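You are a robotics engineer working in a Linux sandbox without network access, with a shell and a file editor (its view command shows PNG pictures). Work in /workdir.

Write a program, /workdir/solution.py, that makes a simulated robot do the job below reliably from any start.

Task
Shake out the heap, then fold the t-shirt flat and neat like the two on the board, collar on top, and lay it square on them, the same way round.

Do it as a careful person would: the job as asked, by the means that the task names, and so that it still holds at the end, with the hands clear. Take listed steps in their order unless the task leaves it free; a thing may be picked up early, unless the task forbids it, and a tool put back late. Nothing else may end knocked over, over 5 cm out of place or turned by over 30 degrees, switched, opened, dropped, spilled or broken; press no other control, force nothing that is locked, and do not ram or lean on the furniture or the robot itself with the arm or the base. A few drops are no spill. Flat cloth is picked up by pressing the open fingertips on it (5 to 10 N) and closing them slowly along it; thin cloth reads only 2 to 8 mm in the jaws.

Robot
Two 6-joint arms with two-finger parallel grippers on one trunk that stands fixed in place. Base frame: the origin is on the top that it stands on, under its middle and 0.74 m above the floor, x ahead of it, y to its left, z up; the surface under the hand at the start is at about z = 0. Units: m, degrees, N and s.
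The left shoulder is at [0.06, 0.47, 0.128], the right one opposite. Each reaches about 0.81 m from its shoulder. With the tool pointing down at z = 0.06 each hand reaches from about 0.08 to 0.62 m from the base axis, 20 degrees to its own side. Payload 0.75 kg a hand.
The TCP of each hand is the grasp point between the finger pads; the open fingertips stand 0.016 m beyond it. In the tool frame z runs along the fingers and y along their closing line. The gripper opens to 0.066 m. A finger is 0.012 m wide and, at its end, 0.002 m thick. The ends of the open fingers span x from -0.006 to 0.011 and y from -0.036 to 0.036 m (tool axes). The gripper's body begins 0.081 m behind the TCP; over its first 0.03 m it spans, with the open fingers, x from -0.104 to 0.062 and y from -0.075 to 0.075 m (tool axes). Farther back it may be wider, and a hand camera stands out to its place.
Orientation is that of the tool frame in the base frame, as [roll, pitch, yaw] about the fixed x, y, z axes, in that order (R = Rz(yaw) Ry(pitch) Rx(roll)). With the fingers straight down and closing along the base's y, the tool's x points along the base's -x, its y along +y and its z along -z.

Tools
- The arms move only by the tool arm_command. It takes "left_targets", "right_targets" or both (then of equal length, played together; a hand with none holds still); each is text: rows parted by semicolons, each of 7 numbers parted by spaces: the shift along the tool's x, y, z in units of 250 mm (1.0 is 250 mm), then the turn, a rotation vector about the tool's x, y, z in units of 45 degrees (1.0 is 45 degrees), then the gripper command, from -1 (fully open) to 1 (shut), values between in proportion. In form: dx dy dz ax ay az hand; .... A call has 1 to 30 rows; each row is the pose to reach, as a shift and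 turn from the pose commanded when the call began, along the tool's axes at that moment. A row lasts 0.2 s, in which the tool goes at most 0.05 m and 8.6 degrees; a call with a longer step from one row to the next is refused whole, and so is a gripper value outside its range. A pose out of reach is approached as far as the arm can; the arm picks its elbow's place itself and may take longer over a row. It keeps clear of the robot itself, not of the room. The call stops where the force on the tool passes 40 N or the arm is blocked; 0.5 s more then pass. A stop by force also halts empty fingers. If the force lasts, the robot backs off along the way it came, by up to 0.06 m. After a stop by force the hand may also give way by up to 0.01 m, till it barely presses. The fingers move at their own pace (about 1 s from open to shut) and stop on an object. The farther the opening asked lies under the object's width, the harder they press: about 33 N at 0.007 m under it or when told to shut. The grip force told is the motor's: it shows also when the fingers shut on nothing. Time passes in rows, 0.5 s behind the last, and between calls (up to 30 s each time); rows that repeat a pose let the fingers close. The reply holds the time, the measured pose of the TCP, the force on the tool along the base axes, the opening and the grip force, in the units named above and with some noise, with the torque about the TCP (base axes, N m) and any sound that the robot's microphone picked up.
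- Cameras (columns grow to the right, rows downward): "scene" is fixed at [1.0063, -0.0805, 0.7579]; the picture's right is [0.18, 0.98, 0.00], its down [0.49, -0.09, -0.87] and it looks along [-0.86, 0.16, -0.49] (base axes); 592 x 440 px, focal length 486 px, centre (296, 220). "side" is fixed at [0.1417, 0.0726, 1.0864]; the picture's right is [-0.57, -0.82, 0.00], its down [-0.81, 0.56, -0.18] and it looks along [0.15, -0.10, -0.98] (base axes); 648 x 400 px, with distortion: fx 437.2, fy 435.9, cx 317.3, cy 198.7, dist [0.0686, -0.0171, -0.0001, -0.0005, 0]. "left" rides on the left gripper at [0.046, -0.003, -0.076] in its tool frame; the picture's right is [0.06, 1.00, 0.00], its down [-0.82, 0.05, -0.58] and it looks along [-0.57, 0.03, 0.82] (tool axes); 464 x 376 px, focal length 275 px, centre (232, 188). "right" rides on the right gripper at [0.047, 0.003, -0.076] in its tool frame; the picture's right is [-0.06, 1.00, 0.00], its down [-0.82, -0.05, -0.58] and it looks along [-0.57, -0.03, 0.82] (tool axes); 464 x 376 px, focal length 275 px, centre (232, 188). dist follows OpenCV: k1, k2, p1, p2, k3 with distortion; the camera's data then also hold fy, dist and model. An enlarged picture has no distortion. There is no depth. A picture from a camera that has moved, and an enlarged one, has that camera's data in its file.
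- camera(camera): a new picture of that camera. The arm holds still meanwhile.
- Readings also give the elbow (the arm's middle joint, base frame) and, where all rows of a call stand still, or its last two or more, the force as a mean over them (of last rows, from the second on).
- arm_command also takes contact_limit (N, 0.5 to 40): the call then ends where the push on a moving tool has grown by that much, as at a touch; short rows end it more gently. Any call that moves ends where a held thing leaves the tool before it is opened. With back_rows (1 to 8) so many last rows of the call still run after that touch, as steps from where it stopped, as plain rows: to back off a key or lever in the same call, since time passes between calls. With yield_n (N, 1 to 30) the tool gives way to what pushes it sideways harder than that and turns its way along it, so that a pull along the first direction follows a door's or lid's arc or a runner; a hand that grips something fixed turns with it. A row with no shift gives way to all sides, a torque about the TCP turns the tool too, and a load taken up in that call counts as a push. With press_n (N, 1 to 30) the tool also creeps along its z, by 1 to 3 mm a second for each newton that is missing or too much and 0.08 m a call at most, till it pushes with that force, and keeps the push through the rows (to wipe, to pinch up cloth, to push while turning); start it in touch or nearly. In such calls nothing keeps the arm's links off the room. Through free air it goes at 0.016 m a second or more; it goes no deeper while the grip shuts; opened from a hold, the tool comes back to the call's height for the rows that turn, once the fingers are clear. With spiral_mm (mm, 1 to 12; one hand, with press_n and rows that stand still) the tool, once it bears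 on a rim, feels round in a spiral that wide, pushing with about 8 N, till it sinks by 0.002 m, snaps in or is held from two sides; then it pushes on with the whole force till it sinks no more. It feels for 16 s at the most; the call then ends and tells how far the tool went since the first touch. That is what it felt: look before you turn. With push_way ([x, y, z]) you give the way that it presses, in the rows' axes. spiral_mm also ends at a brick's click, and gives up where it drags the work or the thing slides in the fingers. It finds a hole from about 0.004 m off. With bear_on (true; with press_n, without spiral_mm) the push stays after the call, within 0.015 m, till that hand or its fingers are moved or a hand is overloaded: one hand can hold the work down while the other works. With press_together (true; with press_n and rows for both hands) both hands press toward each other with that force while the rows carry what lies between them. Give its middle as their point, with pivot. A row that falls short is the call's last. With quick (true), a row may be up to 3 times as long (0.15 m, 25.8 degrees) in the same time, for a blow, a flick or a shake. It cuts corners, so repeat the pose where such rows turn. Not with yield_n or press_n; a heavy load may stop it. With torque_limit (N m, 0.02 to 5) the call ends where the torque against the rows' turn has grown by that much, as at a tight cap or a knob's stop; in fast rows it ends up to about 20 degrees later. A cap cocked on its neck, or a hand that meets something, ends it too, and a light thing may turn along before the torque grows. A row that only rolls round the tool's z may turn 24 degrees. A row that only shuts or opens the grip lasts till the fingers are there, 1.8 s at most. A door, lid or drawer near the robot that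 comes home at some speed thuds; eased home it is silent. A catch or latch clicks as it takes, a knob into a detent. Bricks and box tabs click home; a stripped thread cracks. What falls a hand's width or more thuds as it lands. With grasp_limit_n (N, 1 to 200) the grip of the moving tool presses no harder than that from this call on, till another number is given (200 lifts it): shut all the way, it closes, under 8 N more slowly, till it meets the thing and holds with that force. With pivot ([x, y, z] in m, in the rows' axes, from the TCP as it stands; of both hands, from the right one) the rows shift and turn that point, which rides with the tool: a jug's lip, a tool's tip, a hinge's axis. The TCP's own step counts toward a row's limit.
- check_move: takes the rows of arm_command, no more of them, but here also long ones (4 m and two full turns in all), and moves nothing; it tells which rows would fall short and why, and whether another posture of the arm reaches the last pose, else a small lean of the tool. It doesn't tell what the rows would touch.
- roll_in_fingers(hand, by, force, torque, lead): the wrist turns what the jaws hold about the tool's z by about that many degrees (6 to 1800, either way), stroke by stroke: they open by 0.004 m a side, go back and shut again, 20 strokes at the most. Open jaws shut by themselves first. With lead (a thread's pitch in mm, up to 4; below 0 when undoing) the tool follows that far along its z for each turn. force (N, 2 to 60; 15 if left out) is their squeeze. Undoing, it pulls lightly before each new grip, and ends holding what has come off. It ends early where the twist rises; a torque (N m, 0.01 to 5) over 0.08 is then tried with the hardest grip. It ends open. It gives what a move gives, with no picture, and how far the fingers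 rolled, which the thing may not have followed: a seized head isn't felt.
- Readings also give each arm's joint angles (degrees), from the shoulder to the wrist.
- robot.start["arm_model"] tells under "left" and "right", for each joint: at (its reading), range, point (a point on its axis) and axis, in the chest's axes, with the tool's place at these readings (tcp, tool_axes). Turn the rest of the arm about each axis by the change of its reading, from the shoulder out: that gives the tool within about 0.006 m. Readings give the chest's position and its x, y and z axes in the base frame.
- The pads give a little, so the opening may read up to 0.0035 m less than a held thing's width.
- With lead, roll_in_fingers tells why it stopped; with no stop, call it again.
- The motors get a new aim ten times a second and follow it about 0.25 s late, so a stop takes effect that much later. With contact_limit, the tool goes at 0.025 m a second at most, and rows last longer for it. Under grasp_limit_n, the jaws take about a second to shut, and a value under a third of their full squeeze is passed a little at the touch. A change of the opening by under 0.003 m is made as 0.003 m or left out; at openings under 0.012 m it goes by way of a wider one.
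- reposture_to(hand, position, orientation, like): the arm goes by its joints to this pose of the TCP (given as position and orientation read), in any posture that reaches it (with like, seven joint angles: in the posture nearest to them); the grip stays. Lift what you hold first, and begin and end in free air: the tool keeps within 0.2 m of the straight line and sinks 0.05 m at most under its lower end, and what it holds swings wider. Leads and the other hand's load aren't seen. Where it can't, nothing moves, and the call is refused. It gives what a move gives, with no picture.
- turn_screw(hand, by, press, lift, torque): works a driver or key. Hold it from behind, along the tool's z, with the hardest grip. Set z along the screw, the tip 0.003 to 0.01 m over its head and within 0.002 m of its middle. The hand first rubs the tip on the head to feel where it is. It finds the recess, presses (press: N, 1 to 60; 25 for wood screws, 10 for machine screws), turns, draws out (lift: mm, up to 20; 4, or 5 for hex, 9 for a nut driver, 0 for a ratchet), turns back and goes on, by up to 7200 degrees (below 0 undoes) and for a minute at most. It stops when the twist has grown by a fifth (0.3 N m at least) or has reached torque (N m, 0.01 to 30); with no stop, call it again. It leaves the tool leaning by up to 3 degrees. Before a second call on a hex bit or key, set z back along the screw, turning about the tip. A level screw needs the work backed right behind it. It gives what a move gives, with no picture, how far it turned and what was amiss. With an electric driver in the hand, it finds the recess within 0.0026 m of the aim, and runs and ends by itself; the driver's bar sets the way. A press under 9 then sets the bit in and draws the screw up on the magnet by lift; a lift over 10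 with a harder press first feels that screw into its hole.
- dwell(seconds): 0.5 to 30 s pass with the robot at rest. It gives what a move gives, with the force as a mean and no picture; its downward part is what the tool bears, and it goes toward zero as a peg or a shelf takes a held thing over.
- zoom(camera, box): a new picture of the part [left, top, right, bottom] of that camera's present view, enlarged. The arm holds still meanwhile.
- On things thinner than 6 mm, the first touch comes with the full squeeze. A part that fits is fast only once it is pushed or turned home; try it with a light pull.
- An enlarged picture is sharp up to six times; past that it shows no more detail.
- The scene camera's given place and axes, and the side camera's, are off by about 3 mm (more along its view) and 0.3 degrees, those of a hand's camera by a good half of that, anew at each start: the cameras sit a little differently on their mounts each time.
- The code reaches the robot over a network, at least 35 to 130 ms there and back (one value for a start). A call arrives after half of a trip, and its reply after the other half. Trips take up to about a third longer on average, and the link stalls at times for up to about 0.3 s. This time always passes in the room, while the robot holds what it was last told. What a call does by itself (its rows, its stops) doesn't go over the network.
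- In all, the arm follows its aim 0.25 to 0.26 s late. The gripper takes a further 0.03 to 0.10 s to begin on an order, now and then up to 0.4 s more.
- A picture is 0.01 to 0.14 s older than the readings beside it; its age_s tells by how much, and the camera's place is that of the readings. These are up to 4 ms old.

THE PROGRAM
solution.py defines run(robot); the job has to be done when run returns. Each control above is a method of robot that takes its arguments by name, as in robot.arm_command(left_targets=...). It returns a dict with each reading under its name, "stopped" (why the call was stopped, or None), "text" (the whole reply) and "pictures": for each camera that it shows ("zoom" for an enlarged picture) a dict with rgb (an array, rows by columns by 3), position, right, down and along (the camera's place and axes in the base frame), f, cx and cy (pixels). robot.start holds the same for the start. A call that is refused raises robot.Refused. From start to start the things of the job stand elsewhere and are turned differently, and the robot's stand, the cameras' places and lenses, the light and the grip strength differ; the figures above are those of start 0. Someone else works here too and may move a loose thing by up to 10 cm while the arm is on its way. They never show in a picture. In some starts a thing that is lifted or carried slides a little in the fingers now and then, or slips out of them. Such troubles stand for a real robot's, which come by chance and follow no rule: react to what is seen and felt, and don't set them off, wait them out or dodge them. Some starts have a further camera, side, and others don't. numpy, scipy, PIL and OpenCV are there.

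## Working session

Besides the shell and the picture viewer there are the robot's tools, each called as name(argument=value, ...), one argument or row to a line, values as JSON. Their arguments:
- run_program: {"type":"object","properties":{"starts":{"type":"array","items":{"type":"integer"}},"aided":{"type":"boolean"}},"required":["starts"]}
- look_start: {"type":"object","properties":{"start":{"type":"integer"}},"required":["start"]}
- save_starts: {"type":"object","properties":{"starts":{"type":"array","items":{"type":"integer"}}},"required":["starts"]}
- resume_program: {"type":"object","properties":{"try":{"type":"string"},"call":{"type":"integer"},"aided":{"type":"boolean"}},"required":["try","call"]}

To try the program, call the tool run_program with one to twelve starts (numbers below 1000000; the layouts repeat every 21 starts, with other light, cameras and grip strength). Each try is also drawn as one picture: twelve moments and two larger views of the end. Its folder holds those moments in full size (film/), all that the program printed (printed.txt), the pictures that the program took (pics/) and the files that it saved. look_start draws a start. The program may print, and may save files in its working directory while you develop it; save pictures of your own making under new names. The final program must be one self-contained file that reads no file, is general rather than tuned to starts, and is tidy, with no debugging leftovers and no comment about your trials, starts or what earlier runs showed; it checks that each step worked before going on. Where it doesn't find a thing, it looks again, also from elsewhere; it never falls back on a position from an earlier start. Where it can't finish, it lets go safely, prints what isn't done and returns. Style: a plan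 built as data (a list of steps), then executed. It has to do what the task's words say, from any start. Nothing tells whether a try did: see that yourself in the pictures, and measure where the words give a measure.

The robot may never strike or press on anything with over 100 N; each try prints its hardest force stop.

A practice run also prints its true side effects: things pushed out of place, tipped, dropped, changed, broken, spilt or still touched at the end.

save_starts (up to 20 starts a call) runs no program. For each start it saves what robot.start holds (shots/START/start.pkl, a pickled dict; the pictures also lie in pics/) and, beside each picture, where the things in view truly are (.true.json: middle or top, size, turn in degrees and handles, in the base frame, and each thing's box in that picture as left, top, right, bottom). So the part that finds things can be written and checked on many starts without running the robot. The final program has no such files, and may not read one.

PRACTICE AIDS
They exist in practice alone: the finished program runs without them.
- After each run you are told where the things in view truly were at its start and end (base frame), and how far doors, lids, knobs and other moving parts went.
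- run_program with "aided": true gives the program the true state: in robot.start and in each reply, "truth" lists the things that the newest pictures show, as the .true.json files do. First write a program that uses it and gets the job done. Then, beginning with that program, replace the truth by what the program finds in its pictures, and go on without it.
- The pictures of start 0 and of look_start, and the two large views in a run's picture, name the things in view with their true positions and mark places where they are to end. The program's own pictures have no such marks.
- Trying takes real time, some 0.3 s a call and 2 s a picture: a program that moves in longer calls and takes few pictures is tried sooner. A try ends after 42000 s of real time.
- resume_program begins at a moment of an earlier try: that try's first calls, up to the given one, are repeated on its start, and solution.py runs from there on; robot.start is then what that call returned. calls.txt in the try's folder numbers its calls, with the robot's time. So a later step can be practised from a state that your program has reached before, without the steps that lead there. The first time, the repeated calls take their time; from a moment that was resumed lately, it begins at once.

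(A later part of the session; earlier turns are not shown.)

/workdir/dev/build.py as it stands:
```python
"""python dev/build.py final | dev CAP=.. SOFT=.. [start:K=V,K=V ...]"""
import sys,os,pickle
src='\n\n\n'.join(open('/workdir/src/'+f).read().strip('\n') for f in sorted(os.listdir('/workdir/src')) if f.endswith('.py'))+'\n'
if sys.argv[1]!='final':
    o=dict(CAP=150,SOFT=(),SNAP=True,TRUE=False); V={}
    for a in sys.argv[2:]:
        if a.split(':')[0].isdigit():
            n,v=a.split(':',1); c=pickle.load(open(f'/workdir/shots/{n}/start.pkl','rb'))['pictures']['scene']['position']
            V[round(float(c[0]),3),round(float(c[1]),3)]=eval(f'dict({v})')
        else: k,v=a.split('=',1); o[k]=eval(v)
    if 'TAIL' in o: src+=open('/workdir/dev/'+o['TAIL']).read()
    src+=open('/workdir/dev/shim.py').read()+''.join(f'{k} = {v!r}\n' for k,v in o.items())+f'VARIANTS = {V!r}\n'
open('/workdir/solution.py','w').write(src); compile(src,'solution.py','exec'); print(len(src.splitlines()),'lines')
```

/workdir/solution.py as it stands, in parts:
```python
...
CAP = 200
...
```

```bash
cd /workdir; cp -r src src_v7; python dev/build.py dev CAP=200 "SOFT=('measure_piece','inspect')" "TAIL='p22.py'" 89:TESTS=False,ZWIDE=0.055 94:TESTS=False 96:TESTS=False 99:ZWIDE=0.055 102:TESTS=False,ZWIDE=0.055 103:TESTS=False,ZWIDE=0.055; tail -3 solution.py | cut -c1-400
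```

```text
1704 lines
TRUE = False
TAIL = 'p22.py'
VARIANTS = {(0.875, 0.31): {'TESTS': False, 'ZWIDE': 0.055}, (0.814, -0.138): {'TESTS': False}, (0.926, -0.036): {'TESTS': False}, (0.865, 0.23): {'ZWIDE': 0.055}, (1.012, 0.157): {'TESTS': False, 'ZWIDE': 0.055}, (1.321, 0.236): {'TESTS': False, 'ZWIDE': 0.055}}
```

run_program(
  starts=[85,86,89,93,94,96,97,99,100,101,102,103],
  aided=true,
)

```text
start 85: the program ran to its end; ended at 278 s after 205 calls; force stops 0; side effects: shirt loose on the floor; picture: runs/023_start85/film.png
truly, at the start (base frame, m): junior t-shirt middle [0.027, -0.199, 0.035], its own corners (two of the hem, then the upper outer ends) [[-0.033, -0.253, 0.002], [0.008, -0.186, 0.001], [0.109, -0.256, 0.001], [-0.067, -0.19, 0.003]], the middle of its top edge [0.13, -0.172, 0.002], 17% lying open; shirt tub middle [0.446, -0.274, 0.045], turned 38.0 degrees
truly, at the end (base frame, m): junior t-shirt middle [0.46, 0.217, -0.705], its own corners (two of the hem, then the upper outer ends) [[0.448, 0.159, -0.715], [0.529, 0.175, -0.68], [0.502, 0.164, -0.666], [0.46, 0.213, -0.739]], the middle of its top edge [0.504, 0.11, -0.738], 14% lying open; shirt tub middle [0.446, -0.274, 0.045], turned 38.0 degrees
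variant {}
solution.py:1543: RuntimeWarning: invalid value encountered in arccos
  say(f"  TEST F={force} slow={slow} wide={wide} s={s} t={t} op={A.reading['right_opening'] * 1000:.1f} gf={A.reading['right_grip_force']:.0f} fz={fz} lean={np.degrees(np.arccos(-tool_axes('right', p[None])[0, 2, 2])):.0f} time={t0}")
t=270 n=142 Could not test: the shirt is not seen.
t=270 n=145 Could not shake out the heap: the shirt is not seen.
t=270 n=148 Could not shake out the heap: the shirt is not seen.
t=270 n=151 Could not shake out the heap: the shirt is not seen.
t=270 n=154 Could not shake out the heap: the shirt is not seen.
t=270 n=157 Could not shake out the heap: the shirt is not seen.
t=270 n=160 Could not shake out the heap: the shirt is not seen.
t=270 n=163 Could not shake out the heap: the shirt is not seen.
t=270 n=166 Could not shake out the heap: the shirt is not seen.
t=270 n=169 Could not shake out the heap: the shirt is not seen.
t=270 n=172 Could not shake out the heap: the shirt is not seen.
t=270 n=175 Could not shake out the heap: the shirt is not seen.
t=270 n=178 Could not shake out the heap: the shirt is not seen.
t=270 n=181 Could not shake out the heap: the shirt is not seen.
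t=270 n=184 Could not shake out the heap: the shirt is not seen.
t=270 n=187 Could not shake out the heap: the shirt is not seen.
t=270 n=190 Could not shake out the heap: the shirt is not seen.
t=270 n=193 Could not shake out the heap: the shirt is not seen.
t=270 n=196 Could not shake out the heap: the shirt is not seen.
t=270 n=199 Could not shake out the heap: the shirt is not seen.
t=270 n=202 Could not shake out the heap: the shirt is not seen.
Not done: shake out the heap, spread the shirt, fold the shirt across, check the cross fold, test, fetch the board, fold the sides under on the pile, check the shirt on the pile, put the board back.
t=270 calls=205 wall=159 min

start 86: the program ran to its end; ended at 512 s after 302 calls; force stops 0; side effects: none; picture: runs/023_start86/film.png
truly, at the start (base frame, m): junior t-shirt middle [0.027, -0.199, 0.035], its own corners (two of the hem, then the upper outer ends) [[-0.033, -0.253, 0.002], [0.008, -0.186, 0.001], [0.109, -0.256, 0.001], [-0.067, -0.19, 0.003]], the middle of its top edge [0.13, -0.172, 0.002], 17% lying open; shirt tub middle [0.463, -0.283, 0.045], turned 43.0 degrees
truly, at the end (base frame, m): junior t-shirt middle [-0.237, 0.151, 0.065], its own corners (two of the hem, then the upper outer ends) [[-0.149, 0.171, 0.058], [-0.193, 0.208, 0.059], [-0.276, 0.183, 0.068], [-0.162, 0.156, 0.054]], the middle of its top edge [-0.149, 0.246, 0.047], 26% lying open; folded junior t-shirt middle [-0.232, 0.154, 0.04], turned -39.0 degrees; folded junior t-shirt middle [-0.235, 0.156, 0.019], turned -40.0 degrees; shirt board middle [-0.238, 0.15, 0.005], turned -39.0 degrees; shirt tub middle [0.463, -0.283, 0.045], turned 43.0 degrees
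variant {}
solution.py:1543: RuntimeWarning: invalid value encountered in arccos
  say(f"  TEST F={force} slow={slow} wide={wide} s={s} t={t} op={A.reading['right_opening'] * 1000:.1f} gf={A.reading['right_grip_force']:.0f} fz={fz} lean={np.degrees(np.arccos(-tool_axes('right', p[None])[0, 2, 2])):.0f} time={t0}")
TIME UP
t=512 calls=302 wall=200 min

start 89: the program ran to its end; ended at 364 s after 244 calls; force stops 0; side effects: none; picture: runs/023_start89/film.png
truly, at the start (base frame, m): junior t-shirt middle [-0.041, -0.155, 0.035], its own corners (two of the hem, then the upper outer ends) [[0.019, -0.101, 0.002], [-0.022, -0.167, 0.001], [-0.123, -0.097, 0.001], [0.053, -0.164, 0.003]], the middle of its top edge [-0.144, -0.182, 0.002], 17% lying open; shirt tub middle [0.37, -0.245, 0.045], turned 48.0 degrees
truly, at the end (base frame, m): junior t-shirt middle [-0.316, 0.197, 0.061], its own corners (two of the hem, then the upper outer ends) [[-0.235, 0.271, 0.052], [-0.261, 0.232, 0.057], [-0.363, 0.213, 0.061], [-0.246, 0.213, 0.052]], the middle of its top edge [-0.207, 0.261, 0.053], 28% lying open; shirt tub middle [0.37, -0.245, 0.045], turned 48.0 degrees
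variant {'TESTS': False, 'ZWIDE': 0.055}
t=8 n=9 Could not shake out the heap: a pinch caught no cloth.
Done.
t=363 calls=244 wall=148 min

start 93: the program ran to its end; ended at 512 s after 295 calls; force stops 0; side effects: shirt loose is still touched; picture: runs/023_start93/film.png
truly, at the start (base frame, m): junior t-shirt middle [-0.041, -0.155, 0.035], its own corners (two of the hem, then the upper outer ends) [[0.019, -0.101, 0.002], [-0.022, -0.167, 0.001], [-0.123, -0.097, 0.001], [0.053, -0.164, 0.003]], the middle of its top edge [-0.144, -0.182, 0.002], 17% lying open; shirt tub middle [0.371, -0.261, 0.045], turned 42.0 degrees
truly, at the end (base frame, m): junior t-shirt middle [0.014, 0.251, 0.023], its own corners (two of the hem, then the upper outer ends) [[-0.001, 0.201, 0.002], [0.074, 0.185, 0.001], [0.083, 0.107, 0.002], [-0.028, 0.37, 0.009]], the middle of its top edge [0.075, 0.293, 0.002], 26% lying open; folded junior t-shirt middle [-0.306, 0.171, 0.04], turned -43.0 degrees; folded junior t-shirt middle [-0.307, 0.171, 0.019], turned -44.0 degrees; shirt board middle [-0.301, 0.173, 0.005], turned -44.0 degrees
variant {}
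solution.py:1543: RuntimeWarning: invalid value encountered in arccos
  say(f"  TEST F={force} slow={slow} wide={wide} s={s} t={t} op={A.reading['right_opening'] * 1000:.1f} gf={A.reading['right_grip_force']:.0f} fz={fz} lean={np.degrees(np.arccos(-tool_axes('right', p[None])[0, 2, 2])):.0f} time={t0}")
soft: the front of the shirt does not show
soft: the side of the shirt is not spread
soft: the front of the shirt does not show
soft: the side of the shirt is not spread
t=430 n=240 Could not fold the sides under on the pile: there is no way to take hold of the shirt.
TIME UP
t=512 calls=295 wall=200 min

start 94: the program ran to its end; ended at 339 s after 225 calls; force stops 0; side effects: none; picture: runs/023_start94/film.png
truly, at the start (base frame, m): junior t-shirt middle [-0.041, -0.155, 0.035], its own corners (two of the hem, then the upper outer ends) [[0.019, -0.101, 0.002], [-0.022, -0.167, 0.001], [-0.123, -0.097, 0.001], [0.053, -0.164, 0.003]], the middle of its top edge [-0.144, -0.182, 0.002], 17% lying open; shirt tub middle [0.382, -0.238, 0.045], turned 52.0 degrees
truly, at the end (base frame, m): junior t-shirt middle [-0.316, 0.209, 0.062], its own corners (two of the hem, then the upper outer ends) [[-0.312, 0.117, 0.054], [-0.409, 0.184, 0.014], [-0.268, 0.228, 0.072], [-0.23, 0.203, 0.059]], the middle of its top edge [-0.178, 0.238, 0.052], 27% lying open; shirt tub middle [0.382, -0.238, 0.045], turned 52.0 degrees
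variant {'TESTS': False}
t=95 n=56 Could not fold the shirt across: there is no way to take hold of the shirt.
Done.
t=338 calls=225 wall=136 min

start 96: the program ran to its end; ended at 291 s after 183 calls; force stops 0; side effects: none; picture: runs/023_start96/film.png
truly, at the start (base frame, m): junior t-shirt middle [-0.041, -0.155, 0.035], its own corners (two of the hem, then the upper outer ends) [[0.019, -0.101, 0.002], [-0.022, -0.167, 0.001], [-0.123, -0.097, 0.001], [0.053, -0.164, 0.003]], the middle of its top edge [-0.144, -0.182, 0.002], 17% lying open; shirt tub middle [0.362, -0.221, 0.045], turned 53.0 degrees
truly, at the end (base frame, m): junior t-shirt middle [-0.29, 0.235, 0.066], its own corners (two of the hem, then the upper outer ends) [[-0.326, 0.169, 0.057], [-0.391, 0.228, 0.026], [-0.234, 0.27, 0.066], [-0.228, 0.194, 0.051]], the middle of its top edge [-0.133, 0.238, 0.053], 26% lying open; shirt tub middle [0.362, -0.221, 0.045], turned 53.0 degrees
variant {'TESTS': False}
t=9 n=9 Could not shake out the heap: a pinch caught no cloth.
Done.
t=291 calls=183 wall=116 min

start 97: the program ran to its end; ended at 390 s after 239 calls; force stops 0; side effects: shirt loose on the floor; picture: runs/023_start97/film.png
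truly, at the start (base frame, m): junior t-shirt middle [0.027, -0.199, 0.035], its own corners (two of the hem, then the upper outer ends) [[-0.033, -0.253, 0.002], [0.008, -0.186, 0.001], [0.109, -0.256, 0.001], [-0.067, -0.19, 0.003]], the middle of its top edge [0.13, -0.172, 0.002], 17% lying open; shirt tub middle [0.421, -0.289, 0.045], turned 22.0 degrees
truly, at the end (base frame, m): junior t-shirt middle [0.461, 0.207, -0.696], its own corners (two of the hem, then the upper outer ends) [[0.45, 0.105, -0.731], [0.56, 0.132, -0.724], [0.506, 0.163, -0.65], [0.432, 0.239, -0.736]], the middle of its top edge [0.519, 0.128, -0.731], 15% lying open; shirt tub middle [0.421, -0.289, 0.045], turned 22.0 degrees
variant {}
t=84 n=41 Could not spread the shirt: a move was stopped: stopped in row 3 (left hand): the held thing left the tool; the commanded pose is now the measured one.
solution.py:1543: RuntimeWarning: invalid value encountered in arccos
  say(f"  TEST F={force} slow={slow} wide={wide} s={s} t={t} op={A.reading['right_opening'] * 1000:.1f} gf={A.reading['right_grip_force']:.0f} fz={fz} lean={np.degrees(np.arccos(-tool_axes('right', p[None])[0, 2, 2])):.0f} time={t0}")
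t=378 n=179 Could not test: the shirt is not seen.
t=378 n=182 Could not shake out the heap: the shirt is not seen.
t=378 n=185 Could not shake out the heap: the shirt is not seen.
t=378 n=188 Could not shake out the heap: the shirt is not seen.
t=378 n=191 Could not shake out the heap: the shirt is not seen.
t=378 n=194 Could not shake out the heap: the shirt is not seen.
t=378 n=197 Could not shake out the heap: the shirt is not seen.
t=378 n=200 Could not shake out the heap: the shirt is not seen.
t=378 n=203 Could not shake out the heap: the shirt is not seen.
t=378 n=206 Could not shake out the heap: the shirt is not seen.
t=378 n=209 Could not shake out the heap: the shirt is not seen.
t=378 n=212 Could not shake out the heap: the shirt is not seen.
t=378 n=215 Could not shake out the heap: the shirt is not seen.
t=378 n=218 Could not shake out the heap: the shirt is not seen.
t=378 n=221 Could not shake out the heap: the shirt is not seen.
t=378 n=224 Could not shake out the heap: the shirt is not seen.
t=378 n=227 Could not shake out the heap: the shirt is not seen.
t=378 n=230 Could not shake out the heap: the shirt is not seen.
t=378 n=233 Could not shake out the heap: the shirt is not seen.
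t=378 n=236 Could not shake out the heap: the shirt is not seen.
Not done: shake out the heap, spread the shirt, fold the shirt across, check the cross fold, test, fetch the board, fold the sides under on the pile, check the shirt on the pile, put the board back.
t=378 calls=239 wall=199 min

start 99: the program ran to its end; ended at 468 s after 291 calls; force stops 0; side effects: none; picture: runs/023_start99/film.png
truly, at the start (base frame, m): junior t-shirt middle [0.027, -0.199, 0.035], its own corners (two of the hem, then the upper outer ends) [[-0.033, -0.253, 0.002], [0.008, -0.186, 0.001], [0.109, -0.256, 0.001], [-0.067, -0.19, 0.003]], the middle of its top edge [0.13, -0.172, 0.002], 17% lying open; shirt tub middle [0.475, -0.32, 0.045], turned 38.0 degrees
truly, at the end (base frame, m): junior t-shirt middle [-0.22, 0.08, 0.066], its own corners (two of the hem, then the upper outer ends) [[-0.14, 0.096, 0.052], [-0.084, 0.136, 0.05], [-0.186, 0.139, 0.058], [-0.208, 0.041, 0.052]], the middle of its top edge [-0.188, 0.201, 0.055], 24% lying open; shirt tub middle [0.475, -0.32, 0.045], turned 38.0 degrees
variant {'ZWIDE': 0.055}
solution.py:1543: RuntimeWarning: invalid value encountered in arccos
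  say(f"  TEST F={force} slow={slow} wide={wide} s={s} t={t} op={A.reading['right_opening'] * 1000:.1f} gf={A.reading['right_grip_force']:.0f} fz={fz} lean={np.degrees(np.arccos(-tool_axes('right', p[None])[0, 2, 2])):.0f} time={t0}")
soft: the front of the shirt does not show
soft: the front of the shirt does not show
soft: the shirt does not lie square
Done.
t=468 calls=291 wall=173 min

start 100: the program ran to its end; ended at 550 s after 313 calls; force stops 0; side effects: shirt board was pushed out of place; picture: runs/023_start100/film.png
truly, at the start (base frame, m): junior t-shirt middle [-0.041, -0.155, 0.035], its own corners (two of the hem, then the upper outer ends) [[0.019, -0.101, 0.002], [-0.022, -0.167, 0.001], [-0.123, -0.097, 0.001], [0.053, -0.164, 0.003]], the middle of its top edge [-0.144, -0.182, 0.002], 17% lying open; shirt tub middle [0.395, -0.258, 0.045], turned 40.0 degrees
truly, at the end (base frame, m): junior t-shirt middle [0.329, 0.133, 0.002], its own corners (two of the hem, then the upper outer ends) [[0.448, 0.194, -0.06], [0.395, -0.06, 0.011], [0.25, -0.102, 0.009], [0.371, 0.311, -0.089]], the middle of its top edge [0.434, 0.107, 0.006], 50% lying open; shirt tub middle [0.395, -0.258, 0.045], turned 40.0 degrees
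variant {}
solution.py:1543: RuntimeWarning: invalid value encountered in arccos
  say(f"  TEST F={force} slow={slow} wide={wide} s={s} t={t} op={A.reading['right_opening'] * 1000:.1f} gf={A.reading['right_grip_force']:.0f} fz={fz} lean={np.degrees(np.arccos(-tool_axes('right', p[None])[0, 2, 2])):.0f} time={t0}")
soft: the front of the shirt does not show
soft: the shirt is not doubled square
soft: the side of the shirt is not spread
soft: the front of the shirt does not show
soft: the shirt is not doubled square
soft: the side of the shirt is not spread
t=352 n=180 Could not fold the sides under on the pile: there is no way to take hold of the shirt.
TIME UP
t=549 calls=313 wall=200 min

start 101: the program ran to its end; ended at 524 s after 303 calls; force stops 0; side effects: shirt loose is still touched; picture: runs/023_start101/film.png
truly, at the start (base frame, m): junior t-shirt middle [-0.041, -0.155, 0.035], its own corners (two of the hem, then the upper outer ends) [[0.019, -0.101, 0.002], [-0.022, -0.167, 0.001], [-0.123, -0.097, 0.001], [0.053, -0.164, 0.003]], the middle of its top edge [-0.144, -0.182, 0.002], 17% lying open; shirt tub middle [0.364, -0.245, 0.045], turned 47.0 degrees
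truly, at the end (base frame, m): junior t-shirt middle [0.206, 0.124, 0.313], its own corners (two of the hem, then the upper outer ends) [[0.187, 0.054, 0.233], [0.171, 0.168, 0.068], [0.248, 0.138, 0.098], [0.208, 0.144, 0.583]], the middle of its top edge [0.227, 0.176, 0.343], 11% lying open; shirt tub middle [0.364, -0.245, 0.045], turned 47.0 degrees
variant {}
t=101 n=49 Could not spread the shirt: the shirt hangs from a hand.
solution.py:1543: RuntimeWarning: invalid value encountered in arccos
  say(f"  TEST F={force} slow={slow} wide={wide} s={s} t={t} op={A.reading['right_opening'] * 1000:.1f} gf={A.reading['right_grip_force']:.0f} fz={fz} lean={np.degrees(np.arccos(-tool_axes('right', p[None])[0, 2, 2])):.0f} time={t0}")
soft: the front of the shirt does not show
soft: the shirt is not doubled square
soft: the front of the shirt does not show
soft: the shirt is not doubled square
t=454 n=250 Could not fold the sides under on the pile: there is no way to take hold of the shirt.
TIME UP
t=523 calls=303 wall=201 min

start 102: the program ran to its end; ended at 536 s after 335 calls; force stops 0; side effects: none; picture: runs/023_start102/film.png
truly, at the start (base frame, m): junior t-shirt middle [-0.041, -0.155, 0.035], its own corners (two of the hem, then the upper outer ends) [[0.019, -0.101, 0.002], [-0.022, -0.167, 0.001], [-0.123, -0.097, 0.001], [0.053, -0.164, 0.003]], the middle of its top edge [-0.144, -0.182, 0.002], 17% lying open; shirt tub middle [0.341, -0.228, 0.045], turned 42.0 degrees
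truly, at the end (base frame, m): junior t-shirt middle [-0.257, 0.23, 0.062], its own corners (two of the hem, then the upper outer ends) [[-0.218, 0.356, 0.052], [-0.218, 0.283, 0.055], [-0.254, 0.243, 0.055], [-0.233, 0.217, 0.052]], the middle of its top edge [-0.142, 0.304, 0.041], 29% lying open; shirt tub middle [0.341, -0.228, 0.045], turned 42.0 degrees
variant {'TESTS': False, 'ZWIDE': 0.055}
t=190 n=96 Could not spread the shirt: a move was stopped: stopped in row 5 (left hand): the held thing left the tool; the commanded pose is now the measured one.
Done.
t=536 calls=335 wall=197 min

start 103: the program ran to its end; ended at 486 s after 298 calls; force stops 0; side effects: none; picture: runs/023_start103/film.png
truly, at the start (base frame, m): junior t-shirt middle [-0.041, -0.155, 0.035], its own corners (two of the hem, then the upper outer ends) [[0.019, -0.101, 0.002], [-0.022, -0.167, 0.001], [-0.123, -0.097, 0.001], [0.053, -0.164, 0.003]], the middle of its top edge [-0.144, -0.182, 0.002], 17% lying open; shirt tub middle [0.34, -0.235, 0.045], turned 37.0 degrees
truly, at the end (base frame, m): junior t-shirt middle [-0.332, 0.184, 0.063], its own corners (two of the hem, then the upper outer ends) [[-0.256, 0.283, 0.05], [-0.265, 0.199, 0.052], [-0.326, 0.2, 0.067], [-0.297, 0.192, 0.051]], the middle of its top edge [-0.246, 0.253, 0.055], 28% lying open; shirt tub middle [0.34, -0.235, 0.045], turned 37.0 degrees
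variant {'TESTS': False, 'ZWIDE': 0.055}
t=139 n=78 Could not spread the shirt: a move was stopped: stopped in row 14 (right hand): the held thing left the tool; the commanded pose is now the measured one.
Done.
t=486 calls=298 wall=190 min
```

```bash
cd /workdir; for l in 85 86 93 97 99 100 101; do echo == $l; grep -E "  TEST" runs/023_start$l/log.txt | sed 's/  TEST //; s/ time=.*//; s/ gf=[0-9]*//; s/wide=0.0/w/; s/slow=/sl/' | paste - - | cut -c1-130; done
```

```text
== 85
F=12 sl0 w36 s=0.135 t=0.09 op=8.2 fz=13.4 lean=0	F=12 sl1 w55 s=0.055 t=0.09 op=7.9 fz=14.5 lean=18
F=12 sl0 w55 s=0.017 t=0.09 op=6.6 fz=14.2 lean=36	F=7 sl0 w55 s=-0.02 t=0.09 op=7.4 fz=9.7 lean=36
F=4 sl1 w36 s=0.135 t=0.13 op=0.0 fz=6.5 lean=nan	F=7 sl1 w36 s=0.055 t=0.13 op=7.8 fz=9.6 lean=18
F=7 sl1 w55 s=0.017 t=0.13 op=6.8 fz=10.9 lean=36	F=4 sl0 w36 s=-0.02 t=0.13 op=5.0 fz=9.0 lean=36
F=12 sl1 w36 s=0.135 t=0.17 op=2.3 fz=13.8 lean=nan	F=4 sl0 w55 s=0.055 t=0.17 op=7.4 fz=8.5 lean=18
F=7 sl0 w36 s=0.017 t=0.17 op=4.2 fz=9.0 lean=36	F=4 sl1 w55 s=-0.02 t=0.17 op=7.0 fz=7.9 lean=45
== 86
F=12 sl0 w55 s=0.135 t=0.09 op=7.7 fz=13.7 lean=0	F=4 sl0 w55 s=0.055 t=0.09 op=6.8 fz=6.8 lean=0
F=4 sl0 w36 s=0.017 t=0.09 op=2.9 fz=8.0 lean=18	F=7 sl0 w36 s=-0.02 t=0.09 op=2.2 fz=7.8 lean=36
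F=7 sl0 w55 s=0.135 t=0.13 op=6.2 fz=9.5 lean=nan	F=12 sl1 w55 s=0.055 t=0.13 op=7.9 fz=12.9 lean=nan
F=12 sl0 w36 s=0.017 t=0.13 op=7.5 fz=13.5 lean=18	F=4 sl1 w55 s=-0.02 t=0.13 op=6.6 fz=7.5 lean=36
F=4 sl1 w36 s=0.135 t=0.17 op=6.6 fz=6.1 lean=0	F=7 sl1 w36 s=0.055 t=0.17 op=6.8 fz=8.6 lean=9
F=12 sl1 w36 s=0.017 t=0.17 op=7.0 fz=14.0 lean=18	F=7 sl1 w55 s=-0.02 t=0.17 op=6.8 fz=9.5 lean=36
== 93
F=4 sl0 w36 s=0.135 t=0.09 op=6.1 fz=6.7 lean=0	F=12 sl0 w55 s=0.055 t=0.09 op=7.2 fz=12.9 lean=18
F=12 sl1 w55 s=0.017 t=0.09 op=6.8 fz=15.0 lean=27	F=7 sl1 w55 s=-0.02 t=0.09 op=4.3 fz=11.4 lean=45
F=12 sl1 w36 s=0.135 t=0.13 op=3.4 fz=15.5 lean=nan	F=7 sl1 w36 s=0.055 t=0.13 op=4.2 fz=7.8 lean=18
F=4 sl1 w55 s=0.017 t=0.13 op=8.0 fz=4.2 lean=27	F=12 sl0 w36 s=-0.02 t=0.13 op=6.0 fz=14.0 lean=36
F=7 sl0 w55 s=0.135 t=0.17 op=7.6 fz=10.4 lean=18	F=4 sl1 w36 s=0.055 t=0.17 op=4.0 fz=8.3 lean=18
F=4 sl0 w55 s=0.017 t=0.17 op=6.0 fz=7.2 lean=36	F=7 sl0 w36 s=-0.02 t=0.17 op=6.4 fz=10.0 lean=36
== 97
F=4 sl0 w36 s=0.135 t=0.09 op=5.0 fz=7.3 lean=0	F=4 sl1 w55 s=0.055 t=0.09 op=6.5 fz=6.2 lean=18
F=12 sl0 w36 s=0.017 t=0.09 op=3.1 fz=14.1 lean=27	F=7 sl0 w55 s=-0.02 t=0.09 op=6.2 fz=9.4 lean=36
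F=7 sl1 w36 s=0.135 t=0.13 op=5.3 fz=8.2 lean=nan	F=4 sl0 w55 s=0.055 t=0.13 op=6.5 fz=7.8 lean=9
F=7 sl0 w36 s=0.017 t=0.13 op=5.3 fz=10.7 lean=27	F=4 sl1 w36 s=-0.02 t=0.13 op=5.6 fz=7.1 lean=36
F=12 sl1 w36 s=0.135 t=0.17 op=1.5 fz=12.4 lean=nan	F=7 sl1 w55 s=0.055 t=0.17 op=7.7 fz=8.9 lean=9
F=12 sl0 w55 s=0.017 t=0.17 op=6.5 fz=13.8 lean=27	F=12 sl1 w55 s=-0.02 t=0.17 op=8.1 fz=16.4 lean=36
== 99
F=12 sl0 w55 s=0.135 t=0.09 op=6.5 fz=13.8 lean=0	F=7 sl1 w55 s=0.055 t=0.09 op=6.1 fz=8.1 lean=0
F=12 sl1 w36 s=0.017 t=0.09 op=4.8 fz=12.2 lean=nan	F=4 sl0 w36 s=-0.02 t=0.09 op=2.0 fz=6.5 lean=18
F=7 sl0 w36 s=0.135 t=0.13 op=7.5 fz=8.6 lean=0	F=4 sl1 w36 s=0.055 t=0.13 op=3.7 fz=5.9 lean=0
F=7 sl1 w36 s=0.017 t=0.13 op=6.5 fz=9.2 lean=9	F=12 sl0 w36 s=-0.02 t=0.13 op=6.5 fz=14.0 lean=18
F=4 sl0 w55 s=0.135 t=0.17 op=3.4 fz=7.0 lean=nan	  TESTFAIL 0.055 0.17 a move was stopped: stopped in row 14 (right hand): the he
F=7 sl0 w55 s=0.017 t=0.17 op=8.2 fz=8.0 lean=9	F=4 sl1 w55 s=-0.02 t=0.17 op=7.1 fz=5.7 lean=27
== 100
F=12 sl1 w36 s=0.135 t=0.09 op=7.0 fz=13.3 lean=nan	F=7 sl1 w36 s=0.055 t=0.09 op=2.2 fz=8.4 lean=27
F=12 sl1 w55 s=0.017 t=0.09 op=7.0 fz=15.0 lean=36	F=12 sl0 w55 s=-0.02 t=0.09 op=5.6 fz=16.3 lean=45
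F=7 sl1 w55 s=0.135 t=0.13 op=6.7 fz=7.6 lean=nan	F=7 sl0 w36 s=0.055 t=0.13 op=4.8 fz=9.9 lean=27
F=12 sl0 w36 s=0.017 t=0.13 op=4.4 fz=15.1 lean=36	F=4 sl1 w55 s=-0.02 t=0.13 op=4.1 fz=8.7 lean=45
F=7 sl0 w55 s=0.135 t=0.17 op=6.3 fz=9.3 lean=nan	F=4 sl0 w36 s=0.055 t=0.17 op=4.4 fz=8.3 lean=27
F=4 sl1 w36 s=0.017 t=0.17 op=6.3 fz=6.5 lean=36	F=4 sl0 w55 s=-0.02 t=0.17 op=6.7 fz=7.5 lean=45
== 101
F=4 sl1 w36 s=0.135 t=0.09 op=4.3 fz=7.0 lean=0	F=7 sl1 w55 s=0.055 t=0.09 op=4.6 fz=10.6 lean=18
F=12 sl1 w55 s=0.017 t=0.09 op=5.5 fz=14.8 lean=36	F=7 sl0 w36 s=-0.02 t=0.09 op=5.5 fz=10.5 lean=45
F=4 sl0 w55 s=0.135 t=0.13 op=5.5 fz=6.2 lean=nan	F=12 sl1 w36 s=0.055 t=0.13 op=5.8 fz=13.1 lean=18
F=4 sl1 w55 s=0.017 t=0.13 op=7.0 fz=6.4 lean=36	F=12 sl0 w55 s=-0.02 t=0.13 op=5.2 fz=15.1 lean=45
F=12 sl0 w36 s=0.135 t=0.17 op=3.5 fz=14.7 lean=18	F=7 sl1 w36 s=0.055 t=0.17 op=5.5 fz=8.9 lean=18
F=4 sl0 w36 s=0.017 t=0.17 op=5.2 fz=7.3 lean=36	F=7 sl0 w55 s=-0.02 t=0.17 op=7.2 fz=11.4 lean=45
```

```bash
cd /workdir/tmp; python z3.py 023/86 023/89 023/94 023/96 023/99 023/102 023/103 | cut -c1-200; for l in 86 89 94 96 99 102 103; do echo -n "$l: "; grep -A1 "pinch_through/play" ../runs/023_start$l/log.txt | grep -o "op=[0-9.]* gf=[0-9.]*" | tr '\n' ' '; grep JUDGE ../runs/023_start$l/log.txt; done; cat fin.py | head -20
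```

```text
023/86 191 good L 0.237 op 2.9/11 4.6/14 > 2.4 4.4 Fz [9.3, 7.9] tw [44, 1] ln [18, 1] l 97,25,3 r 88,154,2 hemR 99,222,2 > 32,166,-88
023/89 174 good L 0.250 op 4.6/30 7.8/6 > 3.9 7.4 Fz [8.6, 7.3] tw [29, 31] ln [19, 10] l 93,31,2 r 85,149,2 hemR 146,234,2 > 9,155,-80
023/94 154 BAD  L 0.245 op 2.4/8 4.6/6 > 2.4 4.0 Fz [9.1, 7.6] tw [14, 0] ln [10, 9] l 92,29,5 r 88,154,5 hemR 152,231,2 > -26,-65,-267
023/96 122 BAD  L 0.251 op 7.2/4 6.3/3 > 1.9 3.0 Fz [8.7, 9.7] tw [30, 0] ln [9, 9] l 98,26,2 r 87,151,1 hemR 143,205,2 > -37,-47,-242
023/99 198 good L 0.229 op 6.5/16 6.1/18 > 6.1 5.8 Fz [10.2, 9.2] tw [16, 0] ln [1, 18] l 96,26,7 r 91,147,2 hemR 106,239,9 > 29,187,-50
023/102 229 good L 0.240 op 5.4/9 7.0/11 > 4.8 6.4 Fz [9.4, 8.8] tw [30, 30] ln [19, 9] l 93,29,6 r 89,152,4 hemR 189,201,2 > -2,142,-110
023/103 227 good L 0.246 op 5.9/17 6.6/17 > 5.1 6.6 Fz [9.8, 7.0] tw [30, 15] ln [19, 0] l 94,29,7 r 89,149,2 hemR 143,199,2 > 3,139,-72
86: op=0.0046 gf=14.4   JUDGE n=208 shown=1.00 off=[-0.02, 0.011] turn=1.0 jut=0.000
89: op=0.0078 gf=5.9   JUDGE n=191 shown=1.04 off=[0.004, 0.006] turn=-4.0 jut=0.000
94: op=0.0046 gf=5.2   JUDGE n=172 shown=1.11 off=[-0.009, 0.025] turn=-4.5 jut=0.005
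96: op=0.0059 gf=3.0   JUDGE n=142 shown=1.05 off=[0.02, 0.016] turn=-11.5 jut=0.000
99: op=0.0061 gf=17.1   JUDGE n=216 shown=1.00 off=[-0.007, -0.008] turn=16.5 jut=0.000
102: op=0.007 gf=10.7   JUDGE n=246 shown=1.01 off=[-0.001, 0.004] turn=10.0 jut=0.000
103: op=0.0066 gf=17.5   JUDGE n=246 shown=0.97 off=[0.003, 0.014] turn=-2.5 jut=0.000
"""fin.py RUN lanes: last hand-camera portrait + last zside portrait, in the true pile frame"""
from res import *
ims=[]; px=int(os.environ.get('PX',270)); N=int(os.environ.get('N',6))
for s in sys.argv[2:]:
    run=f'{sys.argv[1]}_start{s}'; C=calls(run); L=open(f'/workdir/runs/{run}/log.txt').read(); P=piles(run); n=0; NOW={}; TR={}
    for l in L.splitlines():
        m=re.match(r'\[(\d+) ',l)
        if m: n=int(m[1])
        if l.startswith('  NOW'): NOW.setdefault(n,[]).append(eval(l[6:]))
        if 'TRUTH' in l: TR[n]=json.loads(l.split('TRUTH')[1])
    j=[int(x) for x in re.findall(r'JUDGE n=(\d+)',L)][-1]
    for k in [k for k in NOW if k>j]:
        T=NOW[k]; f=sorted([t for t in T if 'folded' in t['name']],key=lambda t:-t['centre'][2]); sh=[t for t in T if 'own_corners' in t]
        if not f or not sh: continue
        o=np.array(f[0]['centre'][:2]); ang=f[0]['yaw']+90; sh=sh[0]
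        c=[c for c in C if c[1]=='zside' and j<c[0]<=k] or [c for c in C if c[1]=='zscene' and j<c[0]<=k]; c=c[-1]
        im,to,(S,Tt)=inframe(c[4],o,ang,.062,px)
        for mm,col in((0,(0,255,0)),(.025,(255,255,0))): cv2.rectangle(im,to(o-S*(.1075+mm)+Tt*(.122+mm)),to(o+S*(.1075+mm)-Tt*(.122+mm)),col,1)
        loc=lambda q:(round((np.array(q[:2])-o)@S*1000),round((np.array(q[:2])-o)@Tt*1000))
        for q in sh['corners']: cv2.circle(im,to(q),3,(0,255,255),1)
```

```bash
cd /workdir/tmp; PX=300 N=4 python fin.py 023 86 89 94 96 99 102 103 2>&1 | cut -c1-220
```

```text
86 212 corners (60, 129) (-94, 127) (-77, -109) (91, -111) neck (7, 118) top 0.09 {} pile 0.0
86 296 corners (88, -110) (61, 128) (-95, 129) (-82, -106) neck (7, 124) top 0.09 {} pile 51.0
89 195 corners (84, 123) (-106, 116) (-91, -107) (97, -124) neck (23, 123) top 0.09 {} pile -2.0
89 236 corners (84, 122) (-106, 118) (-92, -107) (95, -126) neck (23, 123) top 0.09 {} pile 40.0
89 241 corners (84, 122) (-106, 118) (-92, -107) (95, -126) neck (23, 123) top 0.09 {} pile 40.0
94 176 corners (50, 104) (-107, 58) (-45, -184) (127, -111) neck (-5, 86) top 0.106 {} pile -2.0
94 217 corners (50, 101) (-106, 56) (-44, -189) (130, -117) neck (-5, 82) top 0.103 {} pile 8.0
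94 222 corners (50, 101) (-106, 56) (-44, -189) (130, -117) neck (-5, 82) top 0.103 {} pile 8.0
96 146 corners (57, 115) (-53, 110) (-36, -150) (116, -112) neck (5, 104) top 0.114 {} pile -5.0
96 175 corners (69, 125) (-48, 114) (-34, -149) (117, -111) neck (11, 114) top 0.114 {} pile -1.0
96 180 corners (69, 125) (-48, 114) (-34, -149) (117, -111) neck (11, 114) top 0.114 {} pile -1.0
99 220 corners (99, 116) (-90, 95) (-53, -120) (102, -92) neck (-34, 97) top 0.111 {} pile -1.0
99 283 corners (102, -92) (99, 116) (-89, 95) (-52, -120) neck (-34, 97) top 0.111 {} pile 51.0
99 288 corners (102, -92) (99, 116) (-89, 95) (-52, -120) neck (-34, 97) top 0.111 {} pile 51.0
102 250 corners (105, 81) (-92, 91) (-90, -117) (94, -132) neck (27, 118) top 0.086 {} pile -3.0
102 327 corners (112, 89) (-89, 102) (-89, -108) (103, -126) neck (28, 127) top 0.091 {} pile 38.0
102 332 corners (112, 89) (-89, 102) (-89, -108) (103, -126) neck (28, 127) top 0.091 {} pile 38.0
103 250 corners (82, 102) (-115, 112) (-89, -107) (88, -119) neck (-12, 110) top 0.083 {} pile -2.0
103 290 corners (83, 102) (-116, 111) (-90, -108) (87, -120) neck (-11, 109) top 0.083 {} pile 35.0
103 295 corners (83, 102) (-116, 111) (-90, -108) (87, -120) neck (-11, 109) top 0.083 {} pile 35.0
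dict_keys(['name', 'centre', 'corners', 'top_z', 'own_corners', 'lies_open', 'neck'])
```

View /workdir/tmp/o.png

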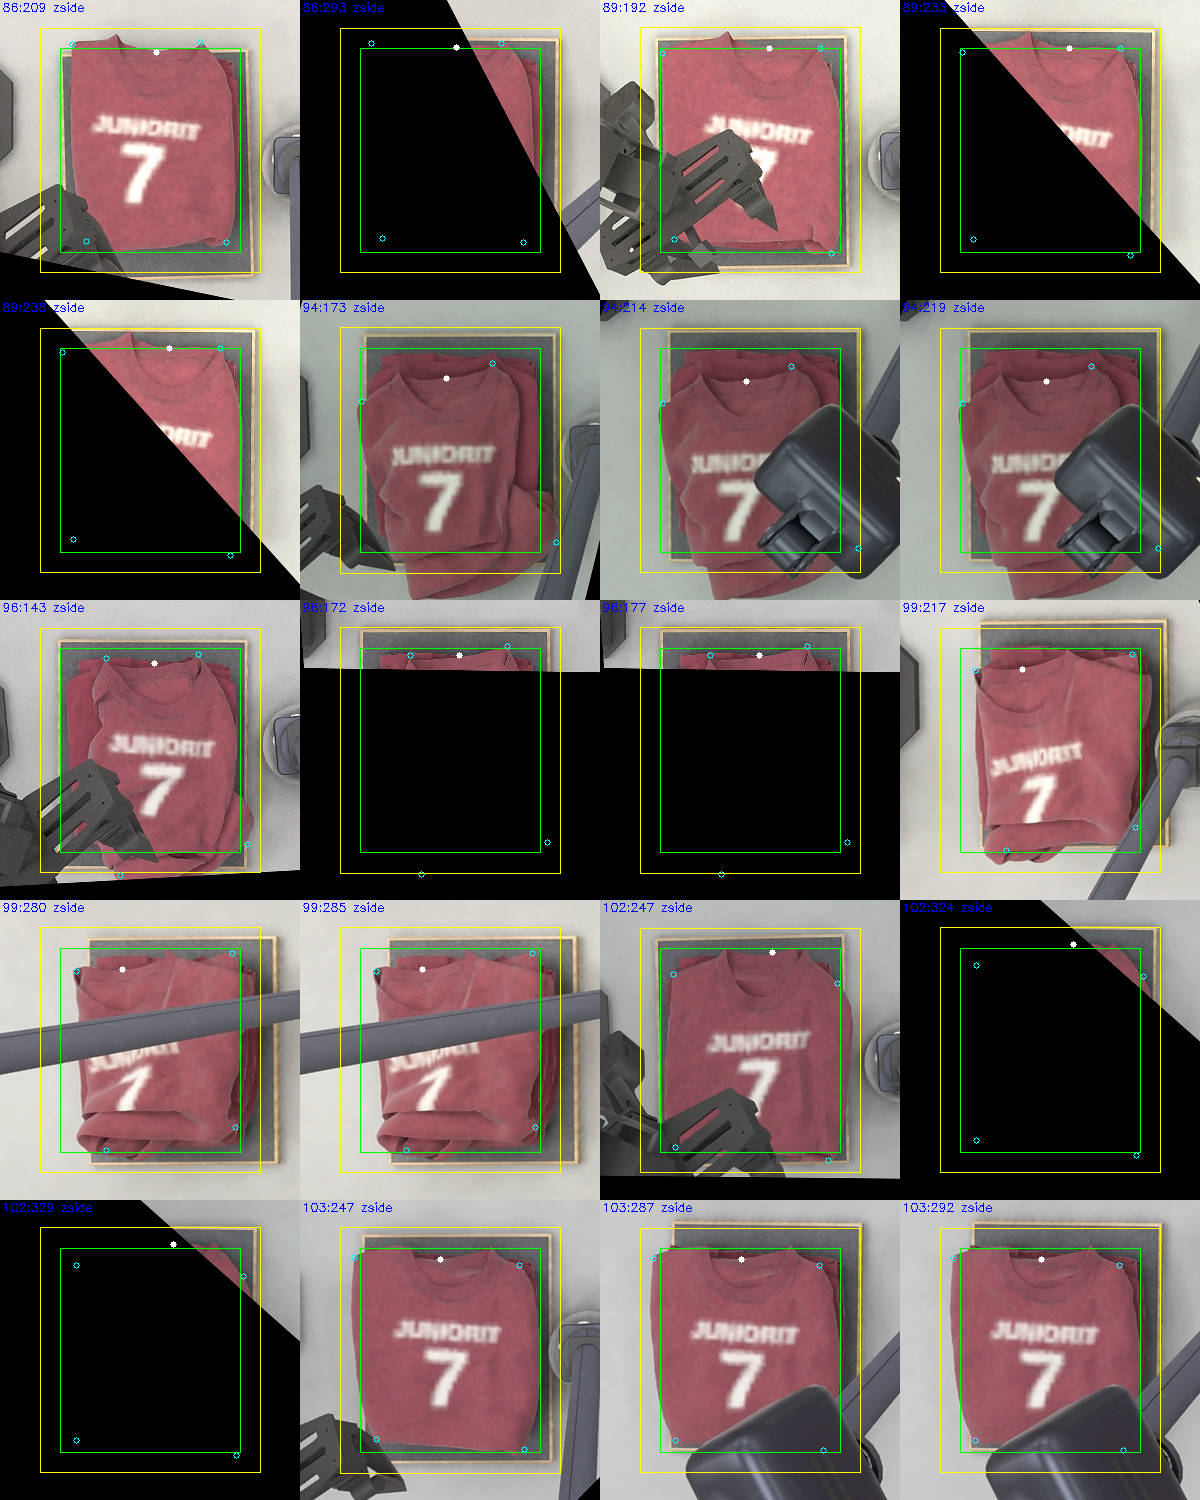

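```bash
cd /workdir/tmp; cat jd.py; cat ../src/c_eyes.py | sed -n 1,200p
```

```text
from rep import *
G=build(); globals().update({k:G[k] for k in G if k[0]!='_' and k not in ('np','cv2','project')})
ims=[]
for a in sys.argv[2:]:
    s,n=a.split(':'); n=int(n); run=f'{sys.argv[1]}_start{s}'; R=Rep(G,run); R.at(n)
    pile=None
    for l in open(f'/workdir/runs/{run}/log.txt'):
        m=re.search(r'PILE n=(\d+) (\[.*?\]) (\S+)',l)
        if m and int(m[1])<=n: pile=Frame(eval(m[2]),float(m[3]))
    R.eyes.pile=pile; B=Board.__new__(Board); B.eyes=R.eyes; B.top=PILE_TOP+THICKNESS
    gl=[]
    def gf(there,e,m): gl.append(Glimpse(R.eyes.sight('left',B.top-.005),R.eyes.tint,e,m,R.measured('left')[:3])); return gl[-1]
    B.glimpse_from=gf
    try: o=B.judge(); t=f'{o[0]/PRINT_AREA:.2f} {(o[1]*1000).round()} {o[2]:.0f} j{o[3]:.3f}'
    except Trouble as e: t=str(e)
    print(a,t); im=R.camera('left')['pictures']['left']['rgb'][...,::-1].copy(); im=cv2.resize(im,None,fx=.7,fy=.7); cv2.putText(im,a,(4,14),0,.5,(0,255,255),1); ims.append(im)
while len(ims)%4: ims.append(ims[0]*0)
cv2.imwrite('o.png',np.vstack([np.hstack(ims[i:i+4]) for i in range(0,len(ims),4)]))
def project(picture, points):
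    offset = points - np.asarray(picture['position'])
    depth = np.maximum(offset @ picture['along'], 1e-3)
    x, y = offset @ picture['right'] / depth, offset @ picture['down'] / depth
    if picture.get('dist') is not None:
        k1, k2, p1, p2, k3 = picture['dist']
        r = np.minimum(x * x + y * y, 1.5)
        scale = 1 + k1 * r + k2 * r ** 2 + k3 * r ** 3
        x, y = x * scale + 2 * p1 * x * y + p2 * (r + 2 * x * x), y * scale + p1 * (r + 2 * y * y) + 2 * p2 * x * y
    return picture['f'] * x + picture['cx'], picture.get('fy', picture['f']) * y + picture['cy']


class Sight:
    """A picture laid out on the map at some height, with its light and tint measured against the table's."""

    def __init__(self, picture, height, robot_balls):
        self.eye, self.height = np.asarray(picture['position']), height
        rows, columns = picture['rgb'].shape[:2]
        screen = np.zeros((rows, columns), np.uint8)
        for centre, radius in robot_balls:
            depth = (centre - self.eye) @ picture['along']
            if depth > 0.02:
                cv2.circle(screen, [int(w) for w in project(picture, centre)], int(picture['f'] * (radius + 0.03) / depth), 1, -1)
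        u, v = (np.clip(w - 0.5, -1, 4000).astype(np.float32) for w in project(picture, raised(GRID, height)))
        self.seen = (u > 1) & (u < columns - 2) & (v > 1) & (v < rows - 2)
        image = cv2.remap(picture['rgb'].astype(np.float32), u, v, cv2.INTER_LINEAR, borderMode=cv2.BORDER_REPLICATE)
        image = cv2.GaussianBlur(image, (0, 0), 0.8) + 4
        near = image[self.seen & (distance(GRID, 0) < 0.4)]
        white = np.median(near[near.min(1) >= np.percentile(near.min(1), 60)], 0) if len(near) else np.full(3, 150)
        shade = np.log(image / white)
        self.light = shade.mean(2)
        self.tint = shade - self.light[..., None]
        self.strength = np.linalg.norm(self.tint, axis=2)
        dull = (self.light < -0.45) & (self.strength < 0.35)
        self.clear = self.seen & ~grown(dull & (cv2.remap(screen, u, v, cv2.INTER_NEAREST) > 0), 0.006)

    def coloured(self, tint):
        share = self.tint @ tint / (tint @ tint)
        off = np.linalg.norm(self.tint - share[..., None] * tint, axis=2)
        return self.seen & (share > 0.38) & (off < 0.45 * share * np.linalg.norm(tint)) & (self.light > -2.2)

    def behind(self, pile, margin):
        """The part of the map that the pile hides, with a margin round it."""
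        rays = np.vstack([raised(corners(pile, FOLDED + 2 * margin), z) for z in (0.01, PILE_TOP + 2 * THICKNESS)]) - self.eye
        places = self.eye[:2] + rays[:, :2] * ((self.height - self.eye[2]) / rays[:, 2:])
        return painted(cv2.convexHull(places.astype(np.float32))[:, 0])

    def bare_table(self):
        """The smooth grey surface round the robot's foot."""
        plain = self.seen & (self.strength < 0.075) & (abs(self.light + 0.08) < 0.4)
        for field, blur, limit in ((self.light, 0.9, 0.011), (self.tint[..., 0] - self.tint[..., 2], 2.0, 0.006)):
            plain &= np.hypot(*np.gradient(cv2.GaussianBlur(field, (0, 0), blur))) < limit
        labels, _ = ndimage.label(depth_in(~grown(~grown(plain, 0.003), 0.003)) > 0.014)
        return grown(np.isin(labels, labels[distance(GRID, 0) < 0.22]) & (labels > 0), 0.021)


def closed(mask, by):
    """The mask with its narrow gaps and small holes filled."""
    labels, _ = ndimage.label(depth_in(grown(mask, by)) <= by)
    return mask | (labels == 0) | (np.bincount(labels.ravel()) * CELL ** 2 < 0.006)[labels]


def blobs(mask, least):
    labels, count = ndimage.label(mask)
    return [labels == i for i in 1 + np.flatnonzero(np.bincount(labels.ravel())[1:] * CELL ** 2 > least)]


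def outline(mask):
    contours, _ = cv2.findContours(mask.astype(np.uint8), cv2.RETR_EXTERNAL, cv2.CHAIN_APPROX_NONE)
    return ORIGIN + CELL * max(contours, key=len)[:, 0, ::-1]


class View:
    """The shirt as it lies: where there is cloth, where its print shows, and where there is surely none."""

    def __init__(self, cloth, marks, known, room, height):
        self.cloth, self.marks, self.bare, self.room, self.height = cloth, marks, known & (room > 0) & ~cloth, room, height
        self.middle, self.depth = GRID[cloth].mean(0), depth_in(cloth)


def fused(sights, masks, gap=0):
    """The first camera has its say wherever it has a clear view; the next fills in. Hidden strips are bridged."""
    mask, known = np.zeros((2, CELLS, CELLS), bool)
    for sight, own in zip(sights, masks):
        mask |= own & ~known
        known |= sight.clear
    return closed(mask | (closed(mask, 0.06) & ~known), gap) if gap else mask


class Eyes:
    """Keeps the map of the table and finds the shirt on it."""

    def __init__(self, robot, arms):
        self.robot, self.arms, self.pile = robot, arms, None
        self.cameras = [name for name in ('side', 'scene') if name in robot.start['pictures']]

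    def sight(self, camera, height=0.005):
        body = [(centre, radius) for a, b, radius in MAST for centre in np.linspace(a, b, 14)]
        for hand in HANDS:
            centres, radii = balls(hand, self.arms.measured(hand)[None])
            body += zip(centres[0], radii)
        return Sight(self.robot.camera(camera=camera)['pictures'][camera], height, body)

    def survey(self):
        """Learn the free table, the cloth's tint and which cloth is the heap."""
        sights = [self.sight(camera) for camera in self.cameras]
        table = largest(fused(sights, [sight.bare_table() for sight in sights], 0.012) | (distance(GRID, 0) < 0.1))
        if area(table) < 0.1:
            raise Trouble('the table is not seen')
        self.top = hull(table)
        inner = depth_in(self.top) > 0.03
        vivid = np.vstack([sight.tint[inner & sight.seen & (sight.light > -1.6) & (sight.strength > 0.4)] for sight in sights])
        if len(vivid) * CELL ** 2 < 0.003:
            raise Trouble('no cloth is seen')
        self.tint = np.median(vivid, 0)
        cloth = fused(sights, [sight.coloured(self.tint) for sight in sights])
        things = [blob for blob in blobs(closed(cloth, 0.008), 0.004) if area(blob & inner) > 0.004]
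        if not things:
            raise Trouble('no heap is seen')
        heap = min(things, key=lambda blob: distance(GRID[blob].mean(0), SHOULDER['right'][:2]))
        self.elsewhere = grown(np.any([np.zeros_like(heap), *blobs(cloth & ~heap, 0.001)], 0), 0.015)
        table = closed(table | (grown(heap, 0.05) & self.top), 0.012) & (distance(GRID, 0) > MAST[0][2])
        self.room, self.sweep = depth_in(table), depth_in(table | ~inner)
        self.arms.room = [(self.sweep, CLUTTER)]

    def note_pile(self, pile):
        self.pile = pile
        free = (self.arms.room[0][0] > 0) | (distance(GRID, pile.origin) < 0.27)
        self.arms.room = [(depth_in(free), CLUTTER), (depth_in(~painted(corners(pile, FOLDED))), PILE_TOP - 0.01)]

    def has_moved(self, view):
        """Whether the table now shows where the view has cloth."""
        return area(self.look(view.height).bare & (view.depth > 0.012)) > 0.0015

    def look(self, height=0.005):
        sights = [self.sight(camera, height) for camera in self.cameras]
        for sight in sights if self.pile else ():
            sight.seen &= ~sight.behind(self.pile, 0.012)
            sight.clear &= sight.seen
        known = np.any([sight.clear for sight in sights], 0)
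        cloth = fused(sights, [sight.coloured(self.tint) & ~self.elsewhere for sight in sights], 0.008)
        cloth = largest(cloth, cloth & self.top)
        if area(cloth) < 0.004:
            raise Trouble('the shirt is not seen')
        white = fused(sights, [sight.clear & (sight.light > -0.45) & (sight.strength < 0.2) for sight in sights])
        return View(cloth, white & (depth_in(cloth & (self.room > 0.012)) > 0.008), known, self.room, height)
```

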